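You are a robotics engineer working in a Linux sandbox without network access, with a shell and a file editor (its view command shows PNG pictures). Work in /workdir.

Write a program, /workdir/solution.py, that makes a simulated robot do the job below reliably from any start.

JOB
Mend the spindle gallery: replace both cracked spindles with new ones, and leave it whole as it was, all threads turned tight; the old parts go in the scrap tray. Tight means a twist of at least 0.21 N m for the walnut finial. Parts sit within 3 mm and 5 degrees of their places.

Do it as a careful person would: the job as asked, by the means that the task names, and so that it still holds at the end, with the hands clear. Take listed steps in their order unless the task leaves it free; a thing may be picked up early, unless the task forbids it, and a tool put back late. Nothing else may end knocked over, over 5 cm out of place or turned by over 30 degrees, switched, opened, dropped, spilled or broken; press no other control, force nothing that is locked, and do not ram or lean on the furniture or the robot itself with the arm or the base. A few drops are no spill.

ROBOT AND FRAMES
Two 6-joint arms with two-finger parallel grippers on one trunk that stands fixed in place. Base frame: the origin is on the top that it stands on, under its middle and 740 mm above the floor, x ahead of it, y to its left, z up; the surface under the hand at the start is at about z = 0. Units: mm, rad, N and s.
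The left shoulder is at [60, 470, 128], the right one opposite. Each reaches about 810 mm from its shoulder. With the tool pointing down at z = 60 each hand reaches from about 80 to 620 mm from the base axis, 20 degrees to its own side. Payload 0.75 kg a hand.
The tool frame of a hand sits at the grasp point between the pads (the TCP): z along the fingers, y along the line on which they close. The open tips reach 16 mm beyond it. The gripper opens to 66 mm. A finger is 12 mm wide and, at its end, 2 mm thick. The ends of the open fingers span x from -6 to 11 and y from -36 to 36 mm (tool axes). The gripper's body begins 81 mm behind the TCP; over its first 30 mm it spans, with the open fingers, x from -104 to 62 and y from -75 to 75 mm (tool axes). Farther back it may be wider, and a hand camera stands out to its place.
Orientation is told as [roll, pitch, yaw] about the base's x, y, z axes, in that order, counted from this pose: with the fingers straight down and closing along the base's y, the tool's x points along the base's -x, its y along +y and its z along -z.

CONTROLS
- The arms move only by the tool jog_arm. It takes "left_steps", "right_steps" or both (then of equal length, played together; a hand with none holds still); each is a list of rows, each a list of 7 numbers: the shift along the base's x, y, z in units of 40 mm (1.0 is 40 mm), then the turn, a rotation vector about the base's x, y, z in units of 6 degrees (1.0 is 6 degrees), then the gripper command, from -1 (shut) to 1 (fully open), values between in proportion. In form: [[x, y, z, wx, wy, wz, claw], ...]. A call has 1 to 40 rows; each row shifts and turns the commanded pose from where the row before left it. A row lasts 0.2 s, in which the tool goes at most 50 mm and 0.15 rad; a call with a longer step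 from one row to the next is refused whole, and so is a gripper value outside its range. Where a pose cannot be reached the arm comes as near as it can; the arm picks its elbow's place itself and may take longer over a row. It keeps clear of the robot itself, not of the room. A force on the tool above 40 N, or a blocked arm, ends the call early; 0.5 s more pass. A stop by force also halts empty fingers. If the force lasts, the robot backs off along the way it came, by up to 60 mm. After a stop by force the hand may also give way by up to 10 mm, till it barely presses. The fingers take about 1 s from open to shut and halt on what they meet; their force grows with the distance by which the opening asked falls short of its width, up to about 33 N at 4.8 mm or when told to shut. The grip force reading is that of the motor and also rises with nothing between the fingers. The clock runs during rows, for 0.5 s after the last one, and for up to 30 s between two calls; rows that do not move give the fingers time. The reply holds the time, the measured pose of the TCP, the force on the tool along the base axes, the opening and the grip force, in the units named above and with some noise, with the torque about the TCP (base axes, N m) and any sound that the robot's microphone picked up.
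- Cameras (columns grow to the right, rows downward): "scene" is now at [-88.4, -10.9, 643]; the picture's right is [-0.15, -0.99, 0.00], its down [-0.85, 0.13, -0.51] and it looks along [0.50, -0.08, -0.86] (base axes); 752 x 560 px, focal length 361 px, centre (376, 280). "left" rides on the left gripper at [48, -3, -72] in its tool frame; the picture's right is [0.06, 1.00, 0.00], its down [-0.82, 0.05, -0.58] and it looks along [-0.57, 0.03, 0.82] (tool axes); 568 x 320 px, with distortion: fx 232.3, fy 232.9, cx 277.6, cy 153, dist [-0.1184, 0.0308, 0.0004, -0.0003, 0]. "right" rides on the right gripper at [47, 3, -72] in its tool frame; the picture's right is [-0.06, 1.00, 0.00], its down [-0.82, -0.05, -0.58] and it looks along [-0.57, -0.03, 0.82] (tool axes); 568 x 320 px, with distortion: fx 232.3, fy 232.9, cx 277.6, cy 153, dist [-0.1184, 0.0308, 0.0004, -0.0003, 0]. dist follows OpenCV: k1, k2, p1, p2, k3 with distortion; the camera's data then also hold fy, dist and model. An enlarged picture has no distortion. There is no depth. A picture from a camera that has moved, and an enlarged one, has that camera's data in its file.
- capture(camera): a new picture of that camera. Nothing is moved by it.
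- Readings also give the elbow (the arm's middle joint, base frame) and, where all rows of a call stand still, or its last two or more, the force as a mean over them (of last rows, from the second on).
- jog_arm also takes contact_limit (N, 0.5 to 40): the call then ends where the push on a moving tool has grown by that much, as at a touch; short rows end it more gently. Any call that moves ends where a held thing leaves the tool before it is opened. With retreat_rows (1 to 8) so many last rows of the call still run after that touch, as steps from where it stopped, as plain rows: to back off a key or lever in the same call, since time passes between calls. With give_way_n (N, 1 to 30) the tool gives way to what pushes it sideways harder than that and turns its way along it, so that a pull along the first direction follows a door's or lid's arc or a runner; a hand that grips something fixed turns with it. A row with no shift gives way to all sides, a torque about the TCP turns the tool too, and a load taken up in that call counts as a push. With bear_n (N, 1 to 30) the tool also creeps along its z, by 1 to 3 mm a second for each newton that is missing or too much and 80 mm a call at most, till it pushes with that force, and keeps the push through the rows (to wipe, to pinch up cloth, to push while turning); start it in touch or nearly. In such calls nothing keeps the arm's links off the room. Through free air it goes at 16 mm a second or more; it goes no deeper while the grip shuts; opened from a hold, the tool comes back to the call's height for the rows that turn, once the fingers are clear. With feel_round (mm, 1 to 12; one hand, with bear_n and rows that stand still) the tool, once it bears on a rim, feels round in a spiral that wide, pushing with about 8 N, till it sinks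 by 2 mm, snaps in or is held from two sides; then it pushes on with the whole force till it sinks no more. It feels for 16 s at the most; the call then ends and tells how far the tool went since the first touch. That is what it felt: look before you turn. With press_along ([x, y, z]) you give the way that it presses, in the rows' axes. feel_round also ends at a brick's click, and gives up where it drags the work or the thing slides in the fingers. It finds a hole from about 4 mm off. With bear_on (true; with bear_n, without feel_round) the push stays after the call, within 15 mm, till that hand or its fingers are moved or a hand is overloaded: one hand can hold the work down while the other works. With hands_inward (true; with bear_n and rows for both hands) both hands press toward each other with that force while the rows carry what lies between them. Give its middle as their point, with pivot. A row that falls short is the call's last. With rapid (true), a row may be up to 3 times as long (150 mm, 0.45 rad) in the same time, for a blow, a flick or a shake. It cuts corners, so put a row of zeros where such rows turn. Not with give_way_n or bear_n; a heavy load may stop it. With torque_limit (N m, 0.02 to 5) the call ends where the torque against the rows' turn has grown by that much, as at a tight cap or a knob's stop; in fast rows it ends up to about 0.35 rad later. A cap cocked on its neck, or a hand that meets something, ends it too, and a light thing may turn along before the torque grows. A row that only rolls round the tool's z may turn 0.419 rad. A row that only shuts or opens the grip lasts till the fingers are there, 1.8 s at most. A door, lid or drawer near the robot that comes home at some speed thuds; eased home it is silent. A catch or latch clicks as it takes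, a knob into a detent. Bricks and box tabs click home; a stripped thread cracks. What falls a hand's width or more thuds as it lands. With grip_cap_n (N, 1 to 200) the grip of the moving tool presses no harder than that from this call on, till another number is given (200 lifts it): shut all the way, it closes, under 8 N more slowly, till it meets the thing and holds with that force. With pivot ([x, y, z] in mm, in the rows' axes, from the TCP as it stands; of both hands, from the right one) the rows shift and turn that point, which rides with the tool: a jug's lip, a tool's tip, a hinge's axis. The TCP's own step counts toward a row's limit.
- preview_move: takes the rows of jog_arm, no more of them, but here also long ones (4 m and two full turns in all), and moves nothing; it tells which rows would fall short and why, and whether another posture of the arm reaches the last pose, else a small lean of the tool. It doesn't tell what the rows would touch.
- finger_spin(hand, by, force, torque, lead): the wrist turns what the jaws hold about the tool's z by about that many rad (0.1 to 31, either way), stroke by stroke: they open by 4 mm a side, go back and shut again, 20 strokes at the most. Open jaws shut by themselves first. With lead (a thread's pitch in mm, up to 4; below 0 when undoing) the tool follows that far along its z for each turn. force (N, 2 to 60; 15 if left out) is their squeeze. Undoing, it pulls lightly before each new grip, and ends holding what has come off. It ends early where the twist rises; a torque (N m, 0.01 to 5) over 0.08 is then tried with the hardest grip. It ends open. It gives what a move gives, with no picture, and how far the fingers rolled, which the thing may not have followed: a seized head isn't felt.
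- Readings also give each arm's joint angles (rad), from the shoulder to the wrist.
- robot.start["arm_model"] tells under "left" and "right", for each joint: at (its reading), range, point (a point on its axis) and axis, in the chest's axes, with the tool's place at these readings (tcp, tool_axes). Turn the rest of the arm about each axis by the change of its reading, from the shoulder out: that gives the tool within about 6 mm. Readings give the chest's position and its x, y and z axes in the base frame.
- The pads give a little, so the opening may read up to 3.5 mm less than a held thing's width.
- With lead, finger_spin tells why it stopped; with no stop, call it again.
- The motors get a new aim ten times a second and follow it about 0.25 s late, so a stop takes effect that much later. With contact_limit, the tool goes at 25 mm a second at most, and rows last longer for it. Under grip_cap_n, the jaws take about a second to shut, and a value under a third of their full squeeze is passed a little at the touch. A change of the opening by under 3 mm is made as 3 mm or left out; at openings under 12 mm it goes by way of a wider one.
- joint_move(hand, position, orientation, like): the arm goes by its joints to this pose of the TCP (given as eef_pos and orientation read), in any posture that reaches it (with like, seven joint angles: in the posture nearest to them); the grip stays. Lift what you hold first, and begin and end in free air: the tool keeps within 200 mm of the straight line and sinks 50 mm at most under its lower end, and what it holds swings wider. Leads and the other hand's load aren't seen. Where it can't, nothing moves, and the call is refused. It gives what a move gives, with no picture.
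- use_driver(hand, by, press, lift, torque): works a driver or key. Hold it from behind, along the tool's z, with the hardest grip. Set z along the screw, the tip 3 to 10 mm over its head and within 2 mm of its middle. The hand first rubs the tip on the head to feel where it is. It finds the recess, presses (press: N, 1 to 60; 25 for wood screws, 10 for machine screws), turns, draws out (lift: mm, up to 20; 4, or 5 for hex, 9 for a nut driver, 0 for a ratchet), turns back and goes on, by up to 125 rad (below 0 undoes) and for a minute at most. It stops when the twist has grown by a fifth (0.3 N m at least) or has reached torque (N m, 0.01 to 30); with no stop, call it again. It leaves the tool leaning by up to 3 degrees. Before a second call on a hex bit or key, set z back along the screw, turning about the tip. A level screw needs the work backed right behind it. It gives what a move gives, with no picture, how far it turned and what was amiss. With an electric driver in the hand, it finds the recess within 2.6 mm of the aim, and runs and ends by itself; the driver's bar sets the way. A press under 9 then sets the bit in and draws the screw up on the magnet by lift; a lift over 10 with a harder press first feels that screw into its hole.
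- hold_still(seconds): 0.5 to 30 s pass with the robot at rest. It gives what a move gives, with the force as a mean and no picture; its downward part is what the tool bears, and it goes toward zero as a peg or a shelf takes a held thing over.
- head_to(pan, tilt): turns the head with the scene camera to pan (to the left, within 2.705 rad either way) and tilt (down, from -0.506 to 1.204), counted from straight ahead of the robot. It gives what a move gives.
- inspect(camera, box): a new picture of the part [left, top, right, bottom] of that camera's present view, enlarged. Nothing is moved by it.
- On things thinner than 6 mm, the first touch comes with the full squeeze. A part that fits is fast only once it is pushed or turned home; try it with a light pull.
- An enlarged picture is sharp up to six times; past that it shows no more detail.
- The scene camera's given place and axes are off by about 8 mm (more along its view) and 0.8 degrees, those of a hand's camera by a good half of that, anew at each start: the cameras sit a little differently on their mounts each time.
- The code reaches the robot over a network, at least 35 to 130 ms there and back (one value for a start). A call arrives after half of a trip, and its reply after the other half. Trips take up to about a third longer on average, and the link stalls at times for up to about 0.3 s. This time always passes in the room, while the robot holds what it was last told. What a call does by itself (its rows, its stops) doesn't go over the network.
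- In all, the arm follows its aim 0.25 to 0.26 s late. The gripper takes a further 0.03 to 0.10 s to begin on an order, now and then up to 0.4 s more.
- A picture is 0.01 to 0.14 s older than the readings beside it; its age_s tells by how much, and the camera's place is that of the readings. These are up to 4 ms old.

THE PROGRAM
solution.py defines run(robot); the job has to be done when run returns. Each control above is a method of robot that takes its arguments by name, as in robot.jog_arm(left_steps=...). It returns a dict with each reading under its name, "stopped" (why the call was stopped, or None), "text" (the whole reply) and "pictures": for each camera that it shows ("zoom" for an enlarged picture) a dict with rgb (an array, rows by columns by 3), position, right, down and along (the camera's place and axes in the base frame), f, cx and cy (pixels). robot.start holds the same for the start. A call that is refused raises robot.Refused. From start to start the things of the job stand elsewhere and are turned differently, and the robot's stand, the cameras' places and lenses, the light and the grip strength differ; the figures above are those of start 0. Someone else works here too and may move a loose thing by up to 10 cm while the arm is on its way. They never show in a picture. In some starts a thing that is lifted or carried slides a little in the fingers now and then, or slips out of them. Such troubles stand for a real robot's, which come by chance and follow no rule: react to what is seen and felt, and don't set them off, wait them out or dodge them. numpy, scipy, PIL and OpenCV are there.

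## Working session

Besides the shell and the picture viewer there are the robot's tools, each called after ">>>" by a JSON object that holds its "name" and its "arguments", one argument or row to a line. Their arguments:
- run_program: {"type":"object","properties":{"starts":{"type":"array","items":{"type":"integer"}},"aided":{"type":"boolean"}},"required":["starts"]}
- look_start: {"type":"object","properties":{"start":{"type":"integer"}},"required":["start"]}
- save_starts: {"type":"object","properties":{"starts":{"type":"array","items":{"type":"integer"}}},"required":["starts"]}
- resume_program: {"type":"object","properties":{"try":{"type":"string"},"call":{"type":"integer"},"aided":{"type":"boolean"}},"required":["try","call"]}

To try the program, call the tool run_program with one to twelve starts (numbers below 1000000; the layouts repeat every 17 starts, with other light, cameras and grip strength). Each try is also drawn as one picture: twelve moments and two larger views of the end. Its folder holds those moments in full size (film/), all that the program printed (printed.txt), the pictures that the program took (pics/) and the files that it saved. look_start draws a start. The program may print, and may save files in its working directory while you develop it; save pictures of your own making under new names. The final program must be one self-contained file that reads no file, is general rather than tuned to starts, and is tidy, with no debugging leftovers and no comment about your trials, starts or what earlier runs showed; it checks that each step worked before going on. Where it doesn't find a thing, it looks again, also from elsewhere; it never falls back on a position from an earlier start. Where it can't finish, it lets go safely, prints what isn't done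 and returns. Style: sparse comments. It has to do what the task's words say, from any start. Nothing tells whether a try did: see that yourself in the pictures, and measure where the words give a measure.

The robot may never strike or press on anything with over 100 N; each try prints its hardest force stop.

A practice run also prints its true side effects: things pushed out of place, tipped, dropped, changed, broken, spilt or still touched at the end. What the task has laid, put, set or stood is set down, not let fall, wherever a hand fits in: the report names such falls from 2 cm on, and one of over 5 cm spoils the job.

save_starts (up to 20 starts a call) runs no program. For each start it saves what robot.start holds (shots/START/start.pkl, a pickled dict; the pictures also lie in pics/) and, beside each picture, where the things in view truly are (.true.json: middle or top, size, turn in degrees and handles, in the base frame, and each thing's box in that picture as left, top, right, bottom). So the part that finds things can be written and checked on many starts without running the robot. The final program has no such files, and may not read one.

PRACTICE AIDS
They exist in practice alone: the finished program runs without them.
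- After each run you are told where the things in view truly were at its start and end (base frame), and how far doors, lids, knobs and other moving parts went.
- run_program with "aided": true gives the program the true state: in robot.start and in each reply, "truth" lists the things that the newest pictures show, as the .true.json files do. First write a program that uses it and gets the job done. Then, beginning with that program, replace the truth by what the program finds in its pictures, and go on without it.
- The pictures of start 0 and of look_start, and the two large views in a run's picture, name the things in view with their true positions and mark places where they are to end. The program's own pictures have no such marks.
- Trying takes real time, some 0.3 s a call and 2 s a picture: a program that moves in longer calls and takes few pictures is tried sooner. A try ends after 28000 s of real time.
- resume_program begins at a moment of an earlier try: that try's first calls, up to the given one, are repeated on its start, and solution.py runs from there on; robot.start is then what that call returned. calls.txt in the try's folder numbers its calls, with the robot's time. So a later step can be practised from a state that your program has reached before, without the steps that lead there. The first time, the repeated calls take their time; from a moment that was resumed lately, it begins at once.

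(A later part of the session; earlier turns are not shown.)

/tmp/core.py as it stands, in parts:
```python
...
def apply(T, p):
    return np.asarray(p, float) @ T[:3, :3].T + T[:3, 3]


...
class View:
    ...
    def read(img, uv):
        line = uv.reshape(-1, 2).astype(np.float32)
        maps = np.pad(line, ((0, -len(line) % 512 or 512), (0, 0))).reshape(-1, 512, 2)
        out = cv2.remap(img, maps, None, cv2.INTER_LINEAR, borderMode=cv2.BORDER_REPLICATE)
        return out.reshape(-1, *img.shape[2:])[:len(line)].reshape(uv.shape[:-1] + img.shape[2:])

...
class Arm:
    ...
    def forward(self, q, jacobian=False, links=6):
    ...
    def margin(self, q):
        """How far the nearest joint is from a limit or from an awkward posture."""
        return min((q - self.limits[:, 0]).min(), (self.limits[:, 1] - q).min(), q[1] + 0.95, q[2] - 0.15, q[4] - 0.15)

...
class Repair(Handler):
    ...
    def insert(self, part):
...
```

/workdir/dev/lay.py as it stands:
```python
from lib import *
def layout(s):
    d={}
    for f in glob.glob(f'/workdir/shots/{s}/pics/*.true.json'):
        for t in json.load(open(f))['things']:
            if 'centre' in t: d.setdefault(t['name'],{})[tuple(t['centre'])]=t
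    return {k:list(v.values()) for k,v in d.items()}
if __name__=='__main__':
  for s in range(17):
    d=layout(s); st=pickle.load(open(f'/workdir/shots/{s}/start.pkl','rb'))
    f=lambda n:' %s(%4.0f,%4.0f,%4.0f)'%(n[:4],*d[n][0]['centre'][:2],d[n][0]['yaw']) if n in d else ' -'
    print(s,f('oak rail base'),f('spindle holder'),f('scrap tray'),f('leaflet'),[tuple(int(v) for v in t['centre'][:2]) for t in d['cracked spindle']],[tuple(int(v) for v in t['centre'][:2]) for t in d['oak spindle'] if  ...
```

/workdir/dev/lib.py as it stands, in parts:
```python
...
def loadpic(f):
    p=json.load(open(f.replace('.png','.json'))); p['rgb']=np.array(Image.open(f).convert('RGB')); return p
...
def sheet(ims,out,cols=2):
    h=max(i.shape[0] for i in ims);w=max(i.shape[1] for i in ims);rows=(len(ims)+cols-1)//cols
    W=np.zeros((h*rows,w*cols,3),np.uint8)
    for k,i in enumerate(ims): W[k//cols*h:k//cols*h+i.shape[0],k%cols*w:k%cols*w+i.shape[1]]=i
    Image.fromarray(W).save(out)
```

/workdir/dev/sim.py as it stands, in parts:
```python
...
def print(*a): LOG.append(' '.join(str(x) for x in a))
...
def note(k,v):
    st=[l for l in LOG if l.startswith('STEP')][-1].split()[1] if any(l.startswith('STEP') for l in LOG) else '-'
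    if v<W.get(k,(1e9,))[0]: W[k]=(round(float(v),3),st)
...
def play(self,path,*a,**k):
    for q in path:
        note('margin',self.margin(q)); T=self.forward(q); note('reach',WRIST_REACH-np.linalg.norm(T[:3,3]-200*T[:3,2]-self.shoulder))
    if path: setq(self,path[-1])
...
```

```bash
cd /workdir/dev && python3 - <<'E'
import re
s=open('sim.py').read()
s=s.replace("note('margin',self.margin(q)); T=self.forward(q);","note('margin',self.margin(q)); note('q1',q[1]); note('ex',apply(self.forward(q,links=2),self.points[2])[0]); note('-ey',-abs(apply(self.forward(q,links=2),self.points[2])[1])); note('-hy',-abs(self.forward(q)[1,3])); T=self.forward(q);")
open('sim.py','w').write(s)
E
(python3 sim.py 0 1 2 3 4 5 6 7 8 > /tmp/s1 & python3 sim.py 9 10 11 12 13 14 15 16 > /tmp/s2; wait); cat /tmp/s1 /tmp/s2 | python3 -c "
import sys,re
for l in sys.stdin:
    print(l[:14], re.findall(r\"'(q1|ex|-ey|-hy)': (\([^)]*\))\",l))"; python3 lay.py | cut -c1-130; grep -h -B1 -A1 "upper arm leant" ../runs/048_start2007/log.txt | cut -c1-300
```

```text
0 ok 12s right [('q1', "(-0.4, 'take_spare')"), ('ex', "(0.284, 'take_rail')"), ('-ey', "(-519.831, 'take_spare')"), ('-hy', "(-434.508, 'fc')")]
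1 ok 12s right [('q1', "(-0.4, 'insert')"), ('ex', "(0.307, 'pass_on')"), ('-ey', "(-514.509, 'insert')"), ('-hy', "(-434.465, 'take_rail')")]
2 ok 12s left  [('q1', "(-0.45, 'take_spare')"), ('ex', "(0.383, 'pass_on')"), ('-ey', "(-533.239, 'take_spare')"), ('-hy', "(-434.495, 'pass_on')")]
3 ok 14s left  [('q1', "(-0.74, 'take_spare')"), ('ex', "(-30.739, 'take_spare')"), ('-ey', "(-602.302, 'take_spare')"), ('-hy', "(-445.951, 'set_finial_aside')")]
4 ok 12s left  [('q1', "(-0.738, 'take_spare')"), ('ex', "(-27.798, 'take_spare')"), ('-ey', "(-601.22, 'take_spare')"), ('-hy', "(-434.486, 'pass_on')")]
5 ok 11s left  [('q1', "(-0.4, 'fc')"), ('ex', "(-1.279, 'fc')"), ('-ey', "(-529.761, 'seat_rail')"), ('-hy', "(-434.499, 'pass_on')")]
6 ok 12s right [('q1', "(-0.553, 'take_spare')"), ('ex', "(0.351, 'take_rail')"), ('-ey', "(-559.721, 'take_spare')"), ('-hy', "(-434.487, 'pass_on')")]
7 ok 13s left  [('q1', "(-0.492, 'take_spare')"), ('ex', "(0.306, 'take_spare')"), ('-ey', "(-536.312, 'take_spare')"), ('-hy', "(-434.482, 'pass_on')")]
8 ok 12s left  [('q1', "(-0.4, 'insert')"), ('ex', "(0.237, 'fc')"), ('-ey', "(-503.984, 'take_rail')"), ('-hy', "(-434.488, 'pass_on')")]
9 ok 12s right [('q1', "(-0.452, 'scrap')"), ('ex', "(0.381, 'pass_on')"), ('-ey', "(-523.718, 'scrap')"), ('-hy', "(-434.487, 'take_rail')")]
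10 ok 12s righ [('q1', "(-0.506, 'take_spare')"), ('ex', "(0.346, 'take_rail')"), ('-ey', "(-559.697, 'take_spare')"), ('-hy', "(-434.479, 'pass_on')")]
11 ok 12s righ [('q1', "(-0.427, 'take_spare')"), ('ex', "(0.359, 'pass_on')"), ('-ey', "(-524.349, 'take_spare')"), ('-hy', "(-434.497, 'take_rail')")]
12 ok 12s left [('q1', "(-0.657, 'take_spare')"), ('ex', "(-50.532, 'take_spare')"), ('-ey', "(-569.529, 'take_spare')"), ('-hy', "(-434.474, 'pass_on')")]
13 ok 11s left [('q1', "(-0.4, 'put_aside')"), ('ex', "(0.298, 'fc')"), ('-ey', "(-528.06, 'put_aside')"), ('-hy', "(-434.476, 'pass_on')")]
14 ok 11s left [('q1', "(-0.672, 'take_spare')"), ('ex', "(-58.368, 'take_spare')"), ('-ey', "(-544.954, 'take_spare')"), ('-hy', "(-434.465, 'pass_on')")]
15 ok 13s left [('q1', "(-0.615, 'take_spare')"), ('ex', "(0.427, 'fc')"), ('-ey', "(-583.096, 'take_spare')"), ('-hy', "(-434.504, 'pass_on')")]
16 ok 13s left [('q1', "(-0.409, 'scrap')"), ('ex', "(0.34, 'pass_on')"), ('-ey', "(-529.26, 'pass_on')"), ('-hy', "(-434.491, 'pass_on')")]
0  oak ( 258, -34, -51)  spin( 274, 207, -90)  scra( 319,-339,-102)  leaf( 571,  58,-106) [(205, 31), (284, -66)] [(205, 232), (20
1  oak ( 323, -38,-128)  spin( 344, 256, -99)  scra( 300,-309,-120)  leaf( 621,  -6, -88) [(375, 29), (297, -71)] [(280, 292), (27
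2  oak ( 260,   6,-104)  spin( 261, 300, -64)  scra( 202,-301, -97)  leaf( 538, -33, -81) [(280, 87), (250, -35)] [(188, 293), (20
3  oak ( 284,  63, -62)  spin( 206, 330, -82)  scra( 228,-263,-112)  leaf( 525,  -5, -88) [(245, 137), (304, 26)] [(134, 346), (14
4  oak ( 196,  45, -78)  spin( 212, 333, -82)  scra( 157,-280,-128)  leaf( 451,  20, -86) [(178, 127), (205, 4)] [(141, 349), (147
5  oak ( 353,  62, -54)  spin( 343, 318, -94)  scra( 218,-299,-106)  leaf( 614,  58, -89) [(303, 130), (378, 28)] [(276, 348), (27
6  oak ( 241, -19, -57)  spin( 237, 270, -67)  scra( 215,-306, -79)  leaf( 575, 121,-102) [(195, 51), (264, -54)] [(164, 265), (18
7  oak ( 375,  41,-120)  spin( 268, 330, -54)  scra( 291,-245,  53)  leaf( 617,   8, -87) [(416, 114), (354, 4)] [(197, 309), (227
8  oak ( 305,  18,-107)  spin( 382, 303,-122)  scra( 317,-309,-116)  leaf( 626, -54, -89) [(330, 98), (293, -22)] [(337, 361), (31
9  oak ( 322, -38, -50)  spin( 300, 215,-107)  scra( 218,-316,-123)  leaf( 612, -28, -95) [(268, 27), (349, -70)] [(242, 259), (22
10  oak ( 278, -22,-111)  spin( 203, 233, -76)  scra( 194,-283,-106)  leaf( 502, 106, -93) [(308, 57), (264, -61)] [(130, 240), (1
11  oak ( 193, -35,-110)  spin( 285, 310, -54)  scra( 283,-315, -57)  leaf( 550,  91, -99) [(222, 44), (178, -74)] [(215, 290), (2
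12  oak ( 352,  71,-135)  spin( 230, 320,-123)  -  - [(411, 130), (322, 41)] [(186, 379), (159, 337)] ['walnut brace'] [ 60. 470. 
13  oak ( 236,  65,-162)  spin( 378, 314,-107)  scra( 268,-332, -72)  - [(316, 90)] [(319, 358), (305, 310)] ['walnut brace'] [ 60
14  oak ( 185,  26, -61)  spin( 278, 312,-119)  scra( 303,-334, -98)  leaf( 560, -13, -79) [(145, 100), (206, -10)] [(230, 367), (
15  oak ( 418,   9, -71)  spin( 259, 277, -62)  scra( 349,-312, -76)  leaf( 632,  58, -89) [(391, 89), (431, -30)] [(186, 267), (2
16  oak ( 198,   6, -62)  spin( 313, 240, -98)  scra( 221,-312,-113)  leaf( 579,  -8, -88) [(158, 80), (218, -31)] [(248, 274), (2
CHECKPOINT 111_take_rail call 111
 #113 jog_arm {} [ 147.8 -216.5  202.4] F[-1.6  1.8  1.4] M[-0.17 -0.01 -0.02] w53.9 g0 t243 | stopped in row 10 (right hand): the arm was blocked (upper arm on something outside); the commanded pose is now the measured one | ['the right upper arm leant on something, up to 57 N', 'hardest press of b
TROUBLE 113 take_rail the right arm was stopped on its way: stopped in row 10 (right hand): the arm was blocked (upper arm on something outside); the commanded pose is now the measured one
--

 #114 jog_arm {} [ 142.7 -224.6  210.8] F[-1.6  3.9  5.3] M[-0.25  0.02  0.01] w53.9 g0 t245 | stopped in row 8 (right hand): the arm was blocked (upper arm on something outside); the commanded pose is now the measured one | ['the right upper arm leant on something, up to 50 N', 'hardest press of ba
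  fit 31 ['scene'] gallery 112/0.94 handrai 121/0.98 spindle 191/0.92 z 0.2
```

```bash
cd /workdir/runs/050_start5 && grep -n -B14 -A12 "TROUBLE 151" log.txt | cut -c1-200 | head -60
```

```text
120-CHECKPOINT 138_pull call 138
121-  fit 41 ['left '] gallery 128/0.93 spindle 144/0.85 z 0.9
122-   agree spin 55/0.80
123-  fit 42 ['left '] gallery 112/0.88 spindle 153/0.82 z 0.9
124-   agree spin 92/0.85
125-  fit 43 ['left '] gallery 90/0.89 spindle 215/0.88 z 1.0
126-   agree spin 122/0.91
127-   miss [ 0.5  -0.5  -1.73] [ 0.11  0.31 -0.11]
128-STEP pass_on 149
129-CHECKPOINT 149_pass_on call 149
130-   meet [249.78 -21.39 255.17] [-0.   -0.71 -0.71] [-0.    0.71 -0.71] [-6.5  -3.75 56.5 ] [ 0.87  0.5  -0.  ]
131-  fit 44 ['left '] spindle 39/0.39 z 1.8
132-  fit 45 ['left '] spindle 44/0.44 z 1.7
133-pass_on: the spindle is not where it was
134:TROUBLE 151 pass_on the spindle is not where it was
135-Traceback (most recent call last):
136-  File "solution.py", line 2174, in work
137-    step(*arguments)
138-    ~~~~^^^^^^^^^^^^
139-  File "solution.py", line 2088, in pass_on
140-    self.hand_over(arm, part, self.grasps(self.other(arm), part))
141-    ~~~~~~~~~~~~~~^^^^^^^^^^^^^^^^^^^^^^^^^^^^^^^^^^^^^^^^^^^^^^^
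142-  File "solution.py", line 1475, in hand_over
143-    self.find(giver, part)
144-    ~~~~~~~~~^^^^^^^^^^^^^
145-  File "solution.py", line 1238, in find
146-    raise Trouble(f"the {thing.name} is not where it was")
```

```bash
cd /workdir/runs/050_start5 && python3 -c "
import sys; sys.path.insert(0,'/workdir/dev')
from lib import *
sheet([np.array(Image.open(f)) for f in ['fit043_0.jpg','fit044_0.jpg','fit045_0.jpg']+sorted(glob.glob('fit05[0-9]_0.jpg'))[:1]],'/tmp/a.png')"; sed -n 147,175p log.txt | cut -c1-160;  grep -h -A3 "   meet" ../049*/log.txt ../050*/log.txt | grep -E "fit" | cut -c1-60 | head -40
```

```text
<run_path>.Trouble: the spindle is not where it was

STEP take_stock 151
CHECKPOINT 151_take_stock call 151
  fit 46 ['scene'] gallery 146/0.92 spindle 327/1.00 z 0.1
  fit 47 ['scene'] holder 113/0.99 spindle 123/0.97 z 0.1
  fit 48 ['scene'] scrap t 81/0.75 z 0.1
  fit 49 ['scene'] leaflet 242/1.00 z 0.3
  fit 50 ['scenez'] handrai 345/1.00 z 0.5
  fit 51 ['scenez'] finial 80/1.00 z 1.6
  fit 52 ['left '] spindle 84/0.90 z 0.3
   agree spin 84/0.90 spin 84/0.90
STEP pass_on 156
CHECKPOINT 156_pass_on call 156
   meet [249.91 -21.33 254.74] [-0.   -0.71 -0.71] [-0.    0.71 -0.71] [-6.5  -3.75 56.5 ] [ 0.87  0.5  -0.  ]
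  fit 53 ['left '] spindle 74/0.80 z 0.2
   agree spin 74/0.80 spin 74/0.80
  fit 54 ['right'] spindle 73/0.95 z 0.6
   agree spin 73/0.95
  fit 55 ['right'] spindle 115/0.98 z 0.6
   agree spin 115/0.98
  fit 56 ['right'] spindle 122/0.94 z 0.8
   agree spin 122/0.94
   miss [0.82 0.12 0.51] [0.82 0.12 0.51]
STEP scrap 169
CHECKPOINT 169_scrap call 169
  fit 57 ['right'] scrap t 91/1.00 spindle 164/0.95 z 1.8
   agree scra 91/1.00 spin 164/0.95
  fit 58 ['right'] scrap t 107/1.00 spindle 165/0.95 z 1.3
  fit 41 ['left '] spindle 89/0.87 z 0.7
  fit 42 ['right'] spindle 84/0.92 z 0.6
  fit 52 ['left '] spindle 77/0.76 z 1.1
  fit 53 ['right'] spindle 91/0.97 z 0.6
  fit 40 ['left '] spindle 65/0.72 z 0.8
  fit 41 ['right'] spindle 70/0.97 z 0.7
  fit 50 ['left '] spindle 70/0.74 z 0.4
  fit 51 ['right'] spindle 69/0.97 z 0.3
  fit 41 ['left '] spindle 89/0.87 z 0.7
  fit 42 ['right'] spindle 59/0.97 z 1.3
  fit 52 ['left '] spindle 83/0.88 z 0.9
  fit 53 ['right'] spindle 69/0.99 z 0.5
  fit 42 ['left '] spindle 95/0.88 z 0.4
  fit 43 ['right'] spindle 61/0.98 z 0.9
  fit 52 ['left '] spindle 79/0.78 z 0.9
  fit 53 ['right'] spindle 67/0.99 z 1.0
  fit 85 ['left '] spindle 68/0.76 z 0.7
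  fit 86 ['right'] spindle 79/0.95 z 0.6
  fit 96 ['left '] spindle 65/0.72 z 0.2
  fit 97 ['right'] spindle 81/0.94 z 0.6
  fit 79 ['left '] spindle 75/0.77 z 0.7
  fit 80 ['right'] spindle 89/0.88 z 1.4
  fit 44 ['left '] spindle 39/0.39 z 1.8
  fit 45 ['left '] spindle 44/0.44 z 1.7
  fit 53 ['left '] spindle 74/0.80 z 0.2
  fit 54 ['right'] spindle 73/0.95 z 0.6
  fit 93 ['left '] spindle 72/0.76 z 0.6
  fit 94 ['right'] spindle 66/1.00 z 1.0
```

View /tmp/a.png

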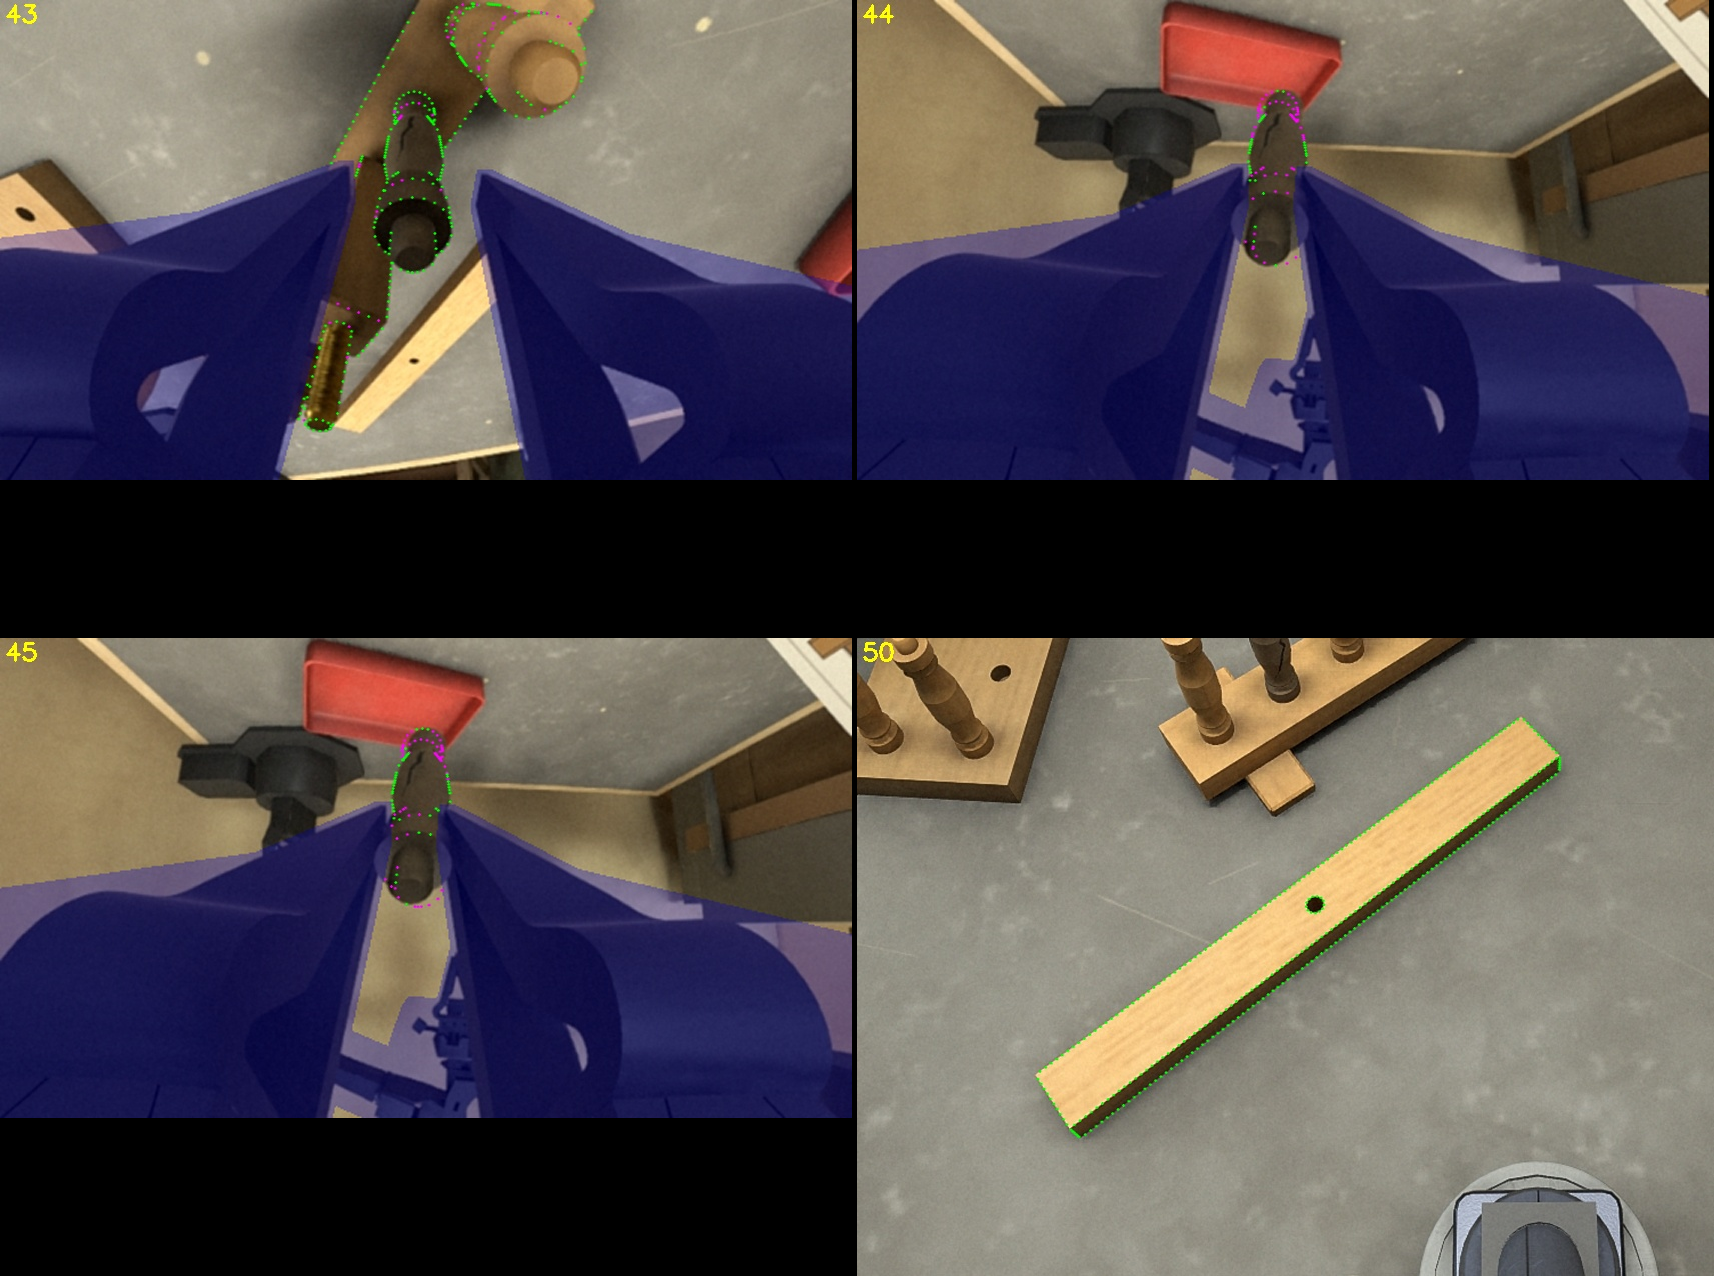

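```bash
cd /workdir/runs && for s in 1 2 4; do grep -E "DROP|LOST" 050_start$s/log.txt | head -4; ls 050_start$s/pics | grep scene | grep png | tr '\n' ' '; echo; done; ls 050_start1/pics | head -30 | tr '\n' ' '; grep -n "capture\|inspect" 050_start1/calls.txt | sed -n 55,70p
```

```text
DROP spindle 147 [296.88 -77.11 214.86]
    self.grip(self.width+DROP['rng'].uniform(5,9)); self.grip(0); say('not dropped?'); return None
LOST spindle [301.55 -83.75 109.41] [296.9  -77.12 216.68]
000_scene.png 007_scene.png 190_scene.png 235_scene.png 296_scene.png 350_scene.png 408_scene.png 420_scene.png 427_scene.png 434_scene.png 
DROP handrail 121 [255.68  31.37 212.67]
    self.grip(self.width+DROP['rng'].uniform(5,9)); self.grip(0); say('not dropped?'); return None
LOST handrail [256.93  32.22 195.13] [255.99  31.66 214.23]
DROP spare 238 [189.16 292.5  226.65]
000_scene.png 007_scene.png 1000_scene.png 159_scene.png 287_scene.png 408_scene.png 531_scene.png 653_scene.png 774_scene.png 884_scene.png 
DROP finial 96 [193.14  60.27 220.92]
    self.grip(self.width+DROP['rng'].uniform(5,9)); self.grip(0); say('not dropped?'); return None
LOST finial [193.46  59.04 198.93] [193.24  60.27 221.02]
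000_scene.png 006_scene.png 010_scene.png 130_scene.png 200_scene.png 261_scene.png 327_scene.png 390_scene.png 453_scene.png 515_scene.png 
000_left.json 000_left.png 000_right.json 000_right.png 000_scene.json 000_scene.png 007_scene.json 007_scene.png 008_zoom.json 008_zoom.png 010_zoom.json 010_zoom.png 013_left.json 013_left.png 019_right.json 019_right.png 023_right.json 023_right.png 025_right.json 025_right.png 026_right.json 026_right.png 036_right.json 036_right.png 042_right.json 042_right.png 052_right.json 052_right.png 054_right.json 054_right.png 206:206 473.3 s inspect
210:210 483.9 s capture
214:214 494.9 s inspect
215:215 495.0 s inspect
219:219 507.3 s capture
221:221 515.7 s inspect
224:224 523.8 s inspect
225:225 523.9 s inspect
228:228 531.5 s capture
232:232 541.6 s inspect
233:233 541.7 s inspect
237:237 552.4 s capture
240:240 562.7 s capture
244:244 574.7 s inspect
245:245 574.8 s inspect
247:247 579.8 s inspect
```

```bash
cd /workdir/dev && cat sub.py && cat > an22.py <<'E'
from lib import *
ims=[]
for s,a,b in ((1,'007','190'),(2,'007','287'),(4,'006','130')):
    A,B=[cv2.GaussianBlur(loadpic(f'../runs/050_start{s}/pics/{n}_scene.png')['rgb'].astype(np.float32),(0,0),1.0) for n in (a,b)]
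    d=np.abs(np.log((A+10)/(B+10))).max(2); print(np.quantile(d,[.5,.8,.9]))
    ims+=[B[130:450,60:700].astype(np.uint8),np.dstack([np.clip(d*1000,0,255),255*(d>.1),255*(d>.1)]).astype(np.uint8)[130:450,60:700]]
sheet(ims,'/tmp/a.png')
E
python3 an22.py
```

```text
def sub(f,a,b,n=1):
    f='/workdir/'+f; s=open(f).read(); assert s.count(a)==n,(f,a,s.count(a)); open(f,'w').write(s.replace(a,b))
G,P,V,A,D,S,E,J=['src/%s.py'%n for n in ['a_geom','a2_parts','b_vision','c_arm','d_find','d2_seek','e_hand','f_job']]
[0.06 0.08 0.1 ]
[0.07 0.08 0.12]
[0.01 0.01 0.02]
```

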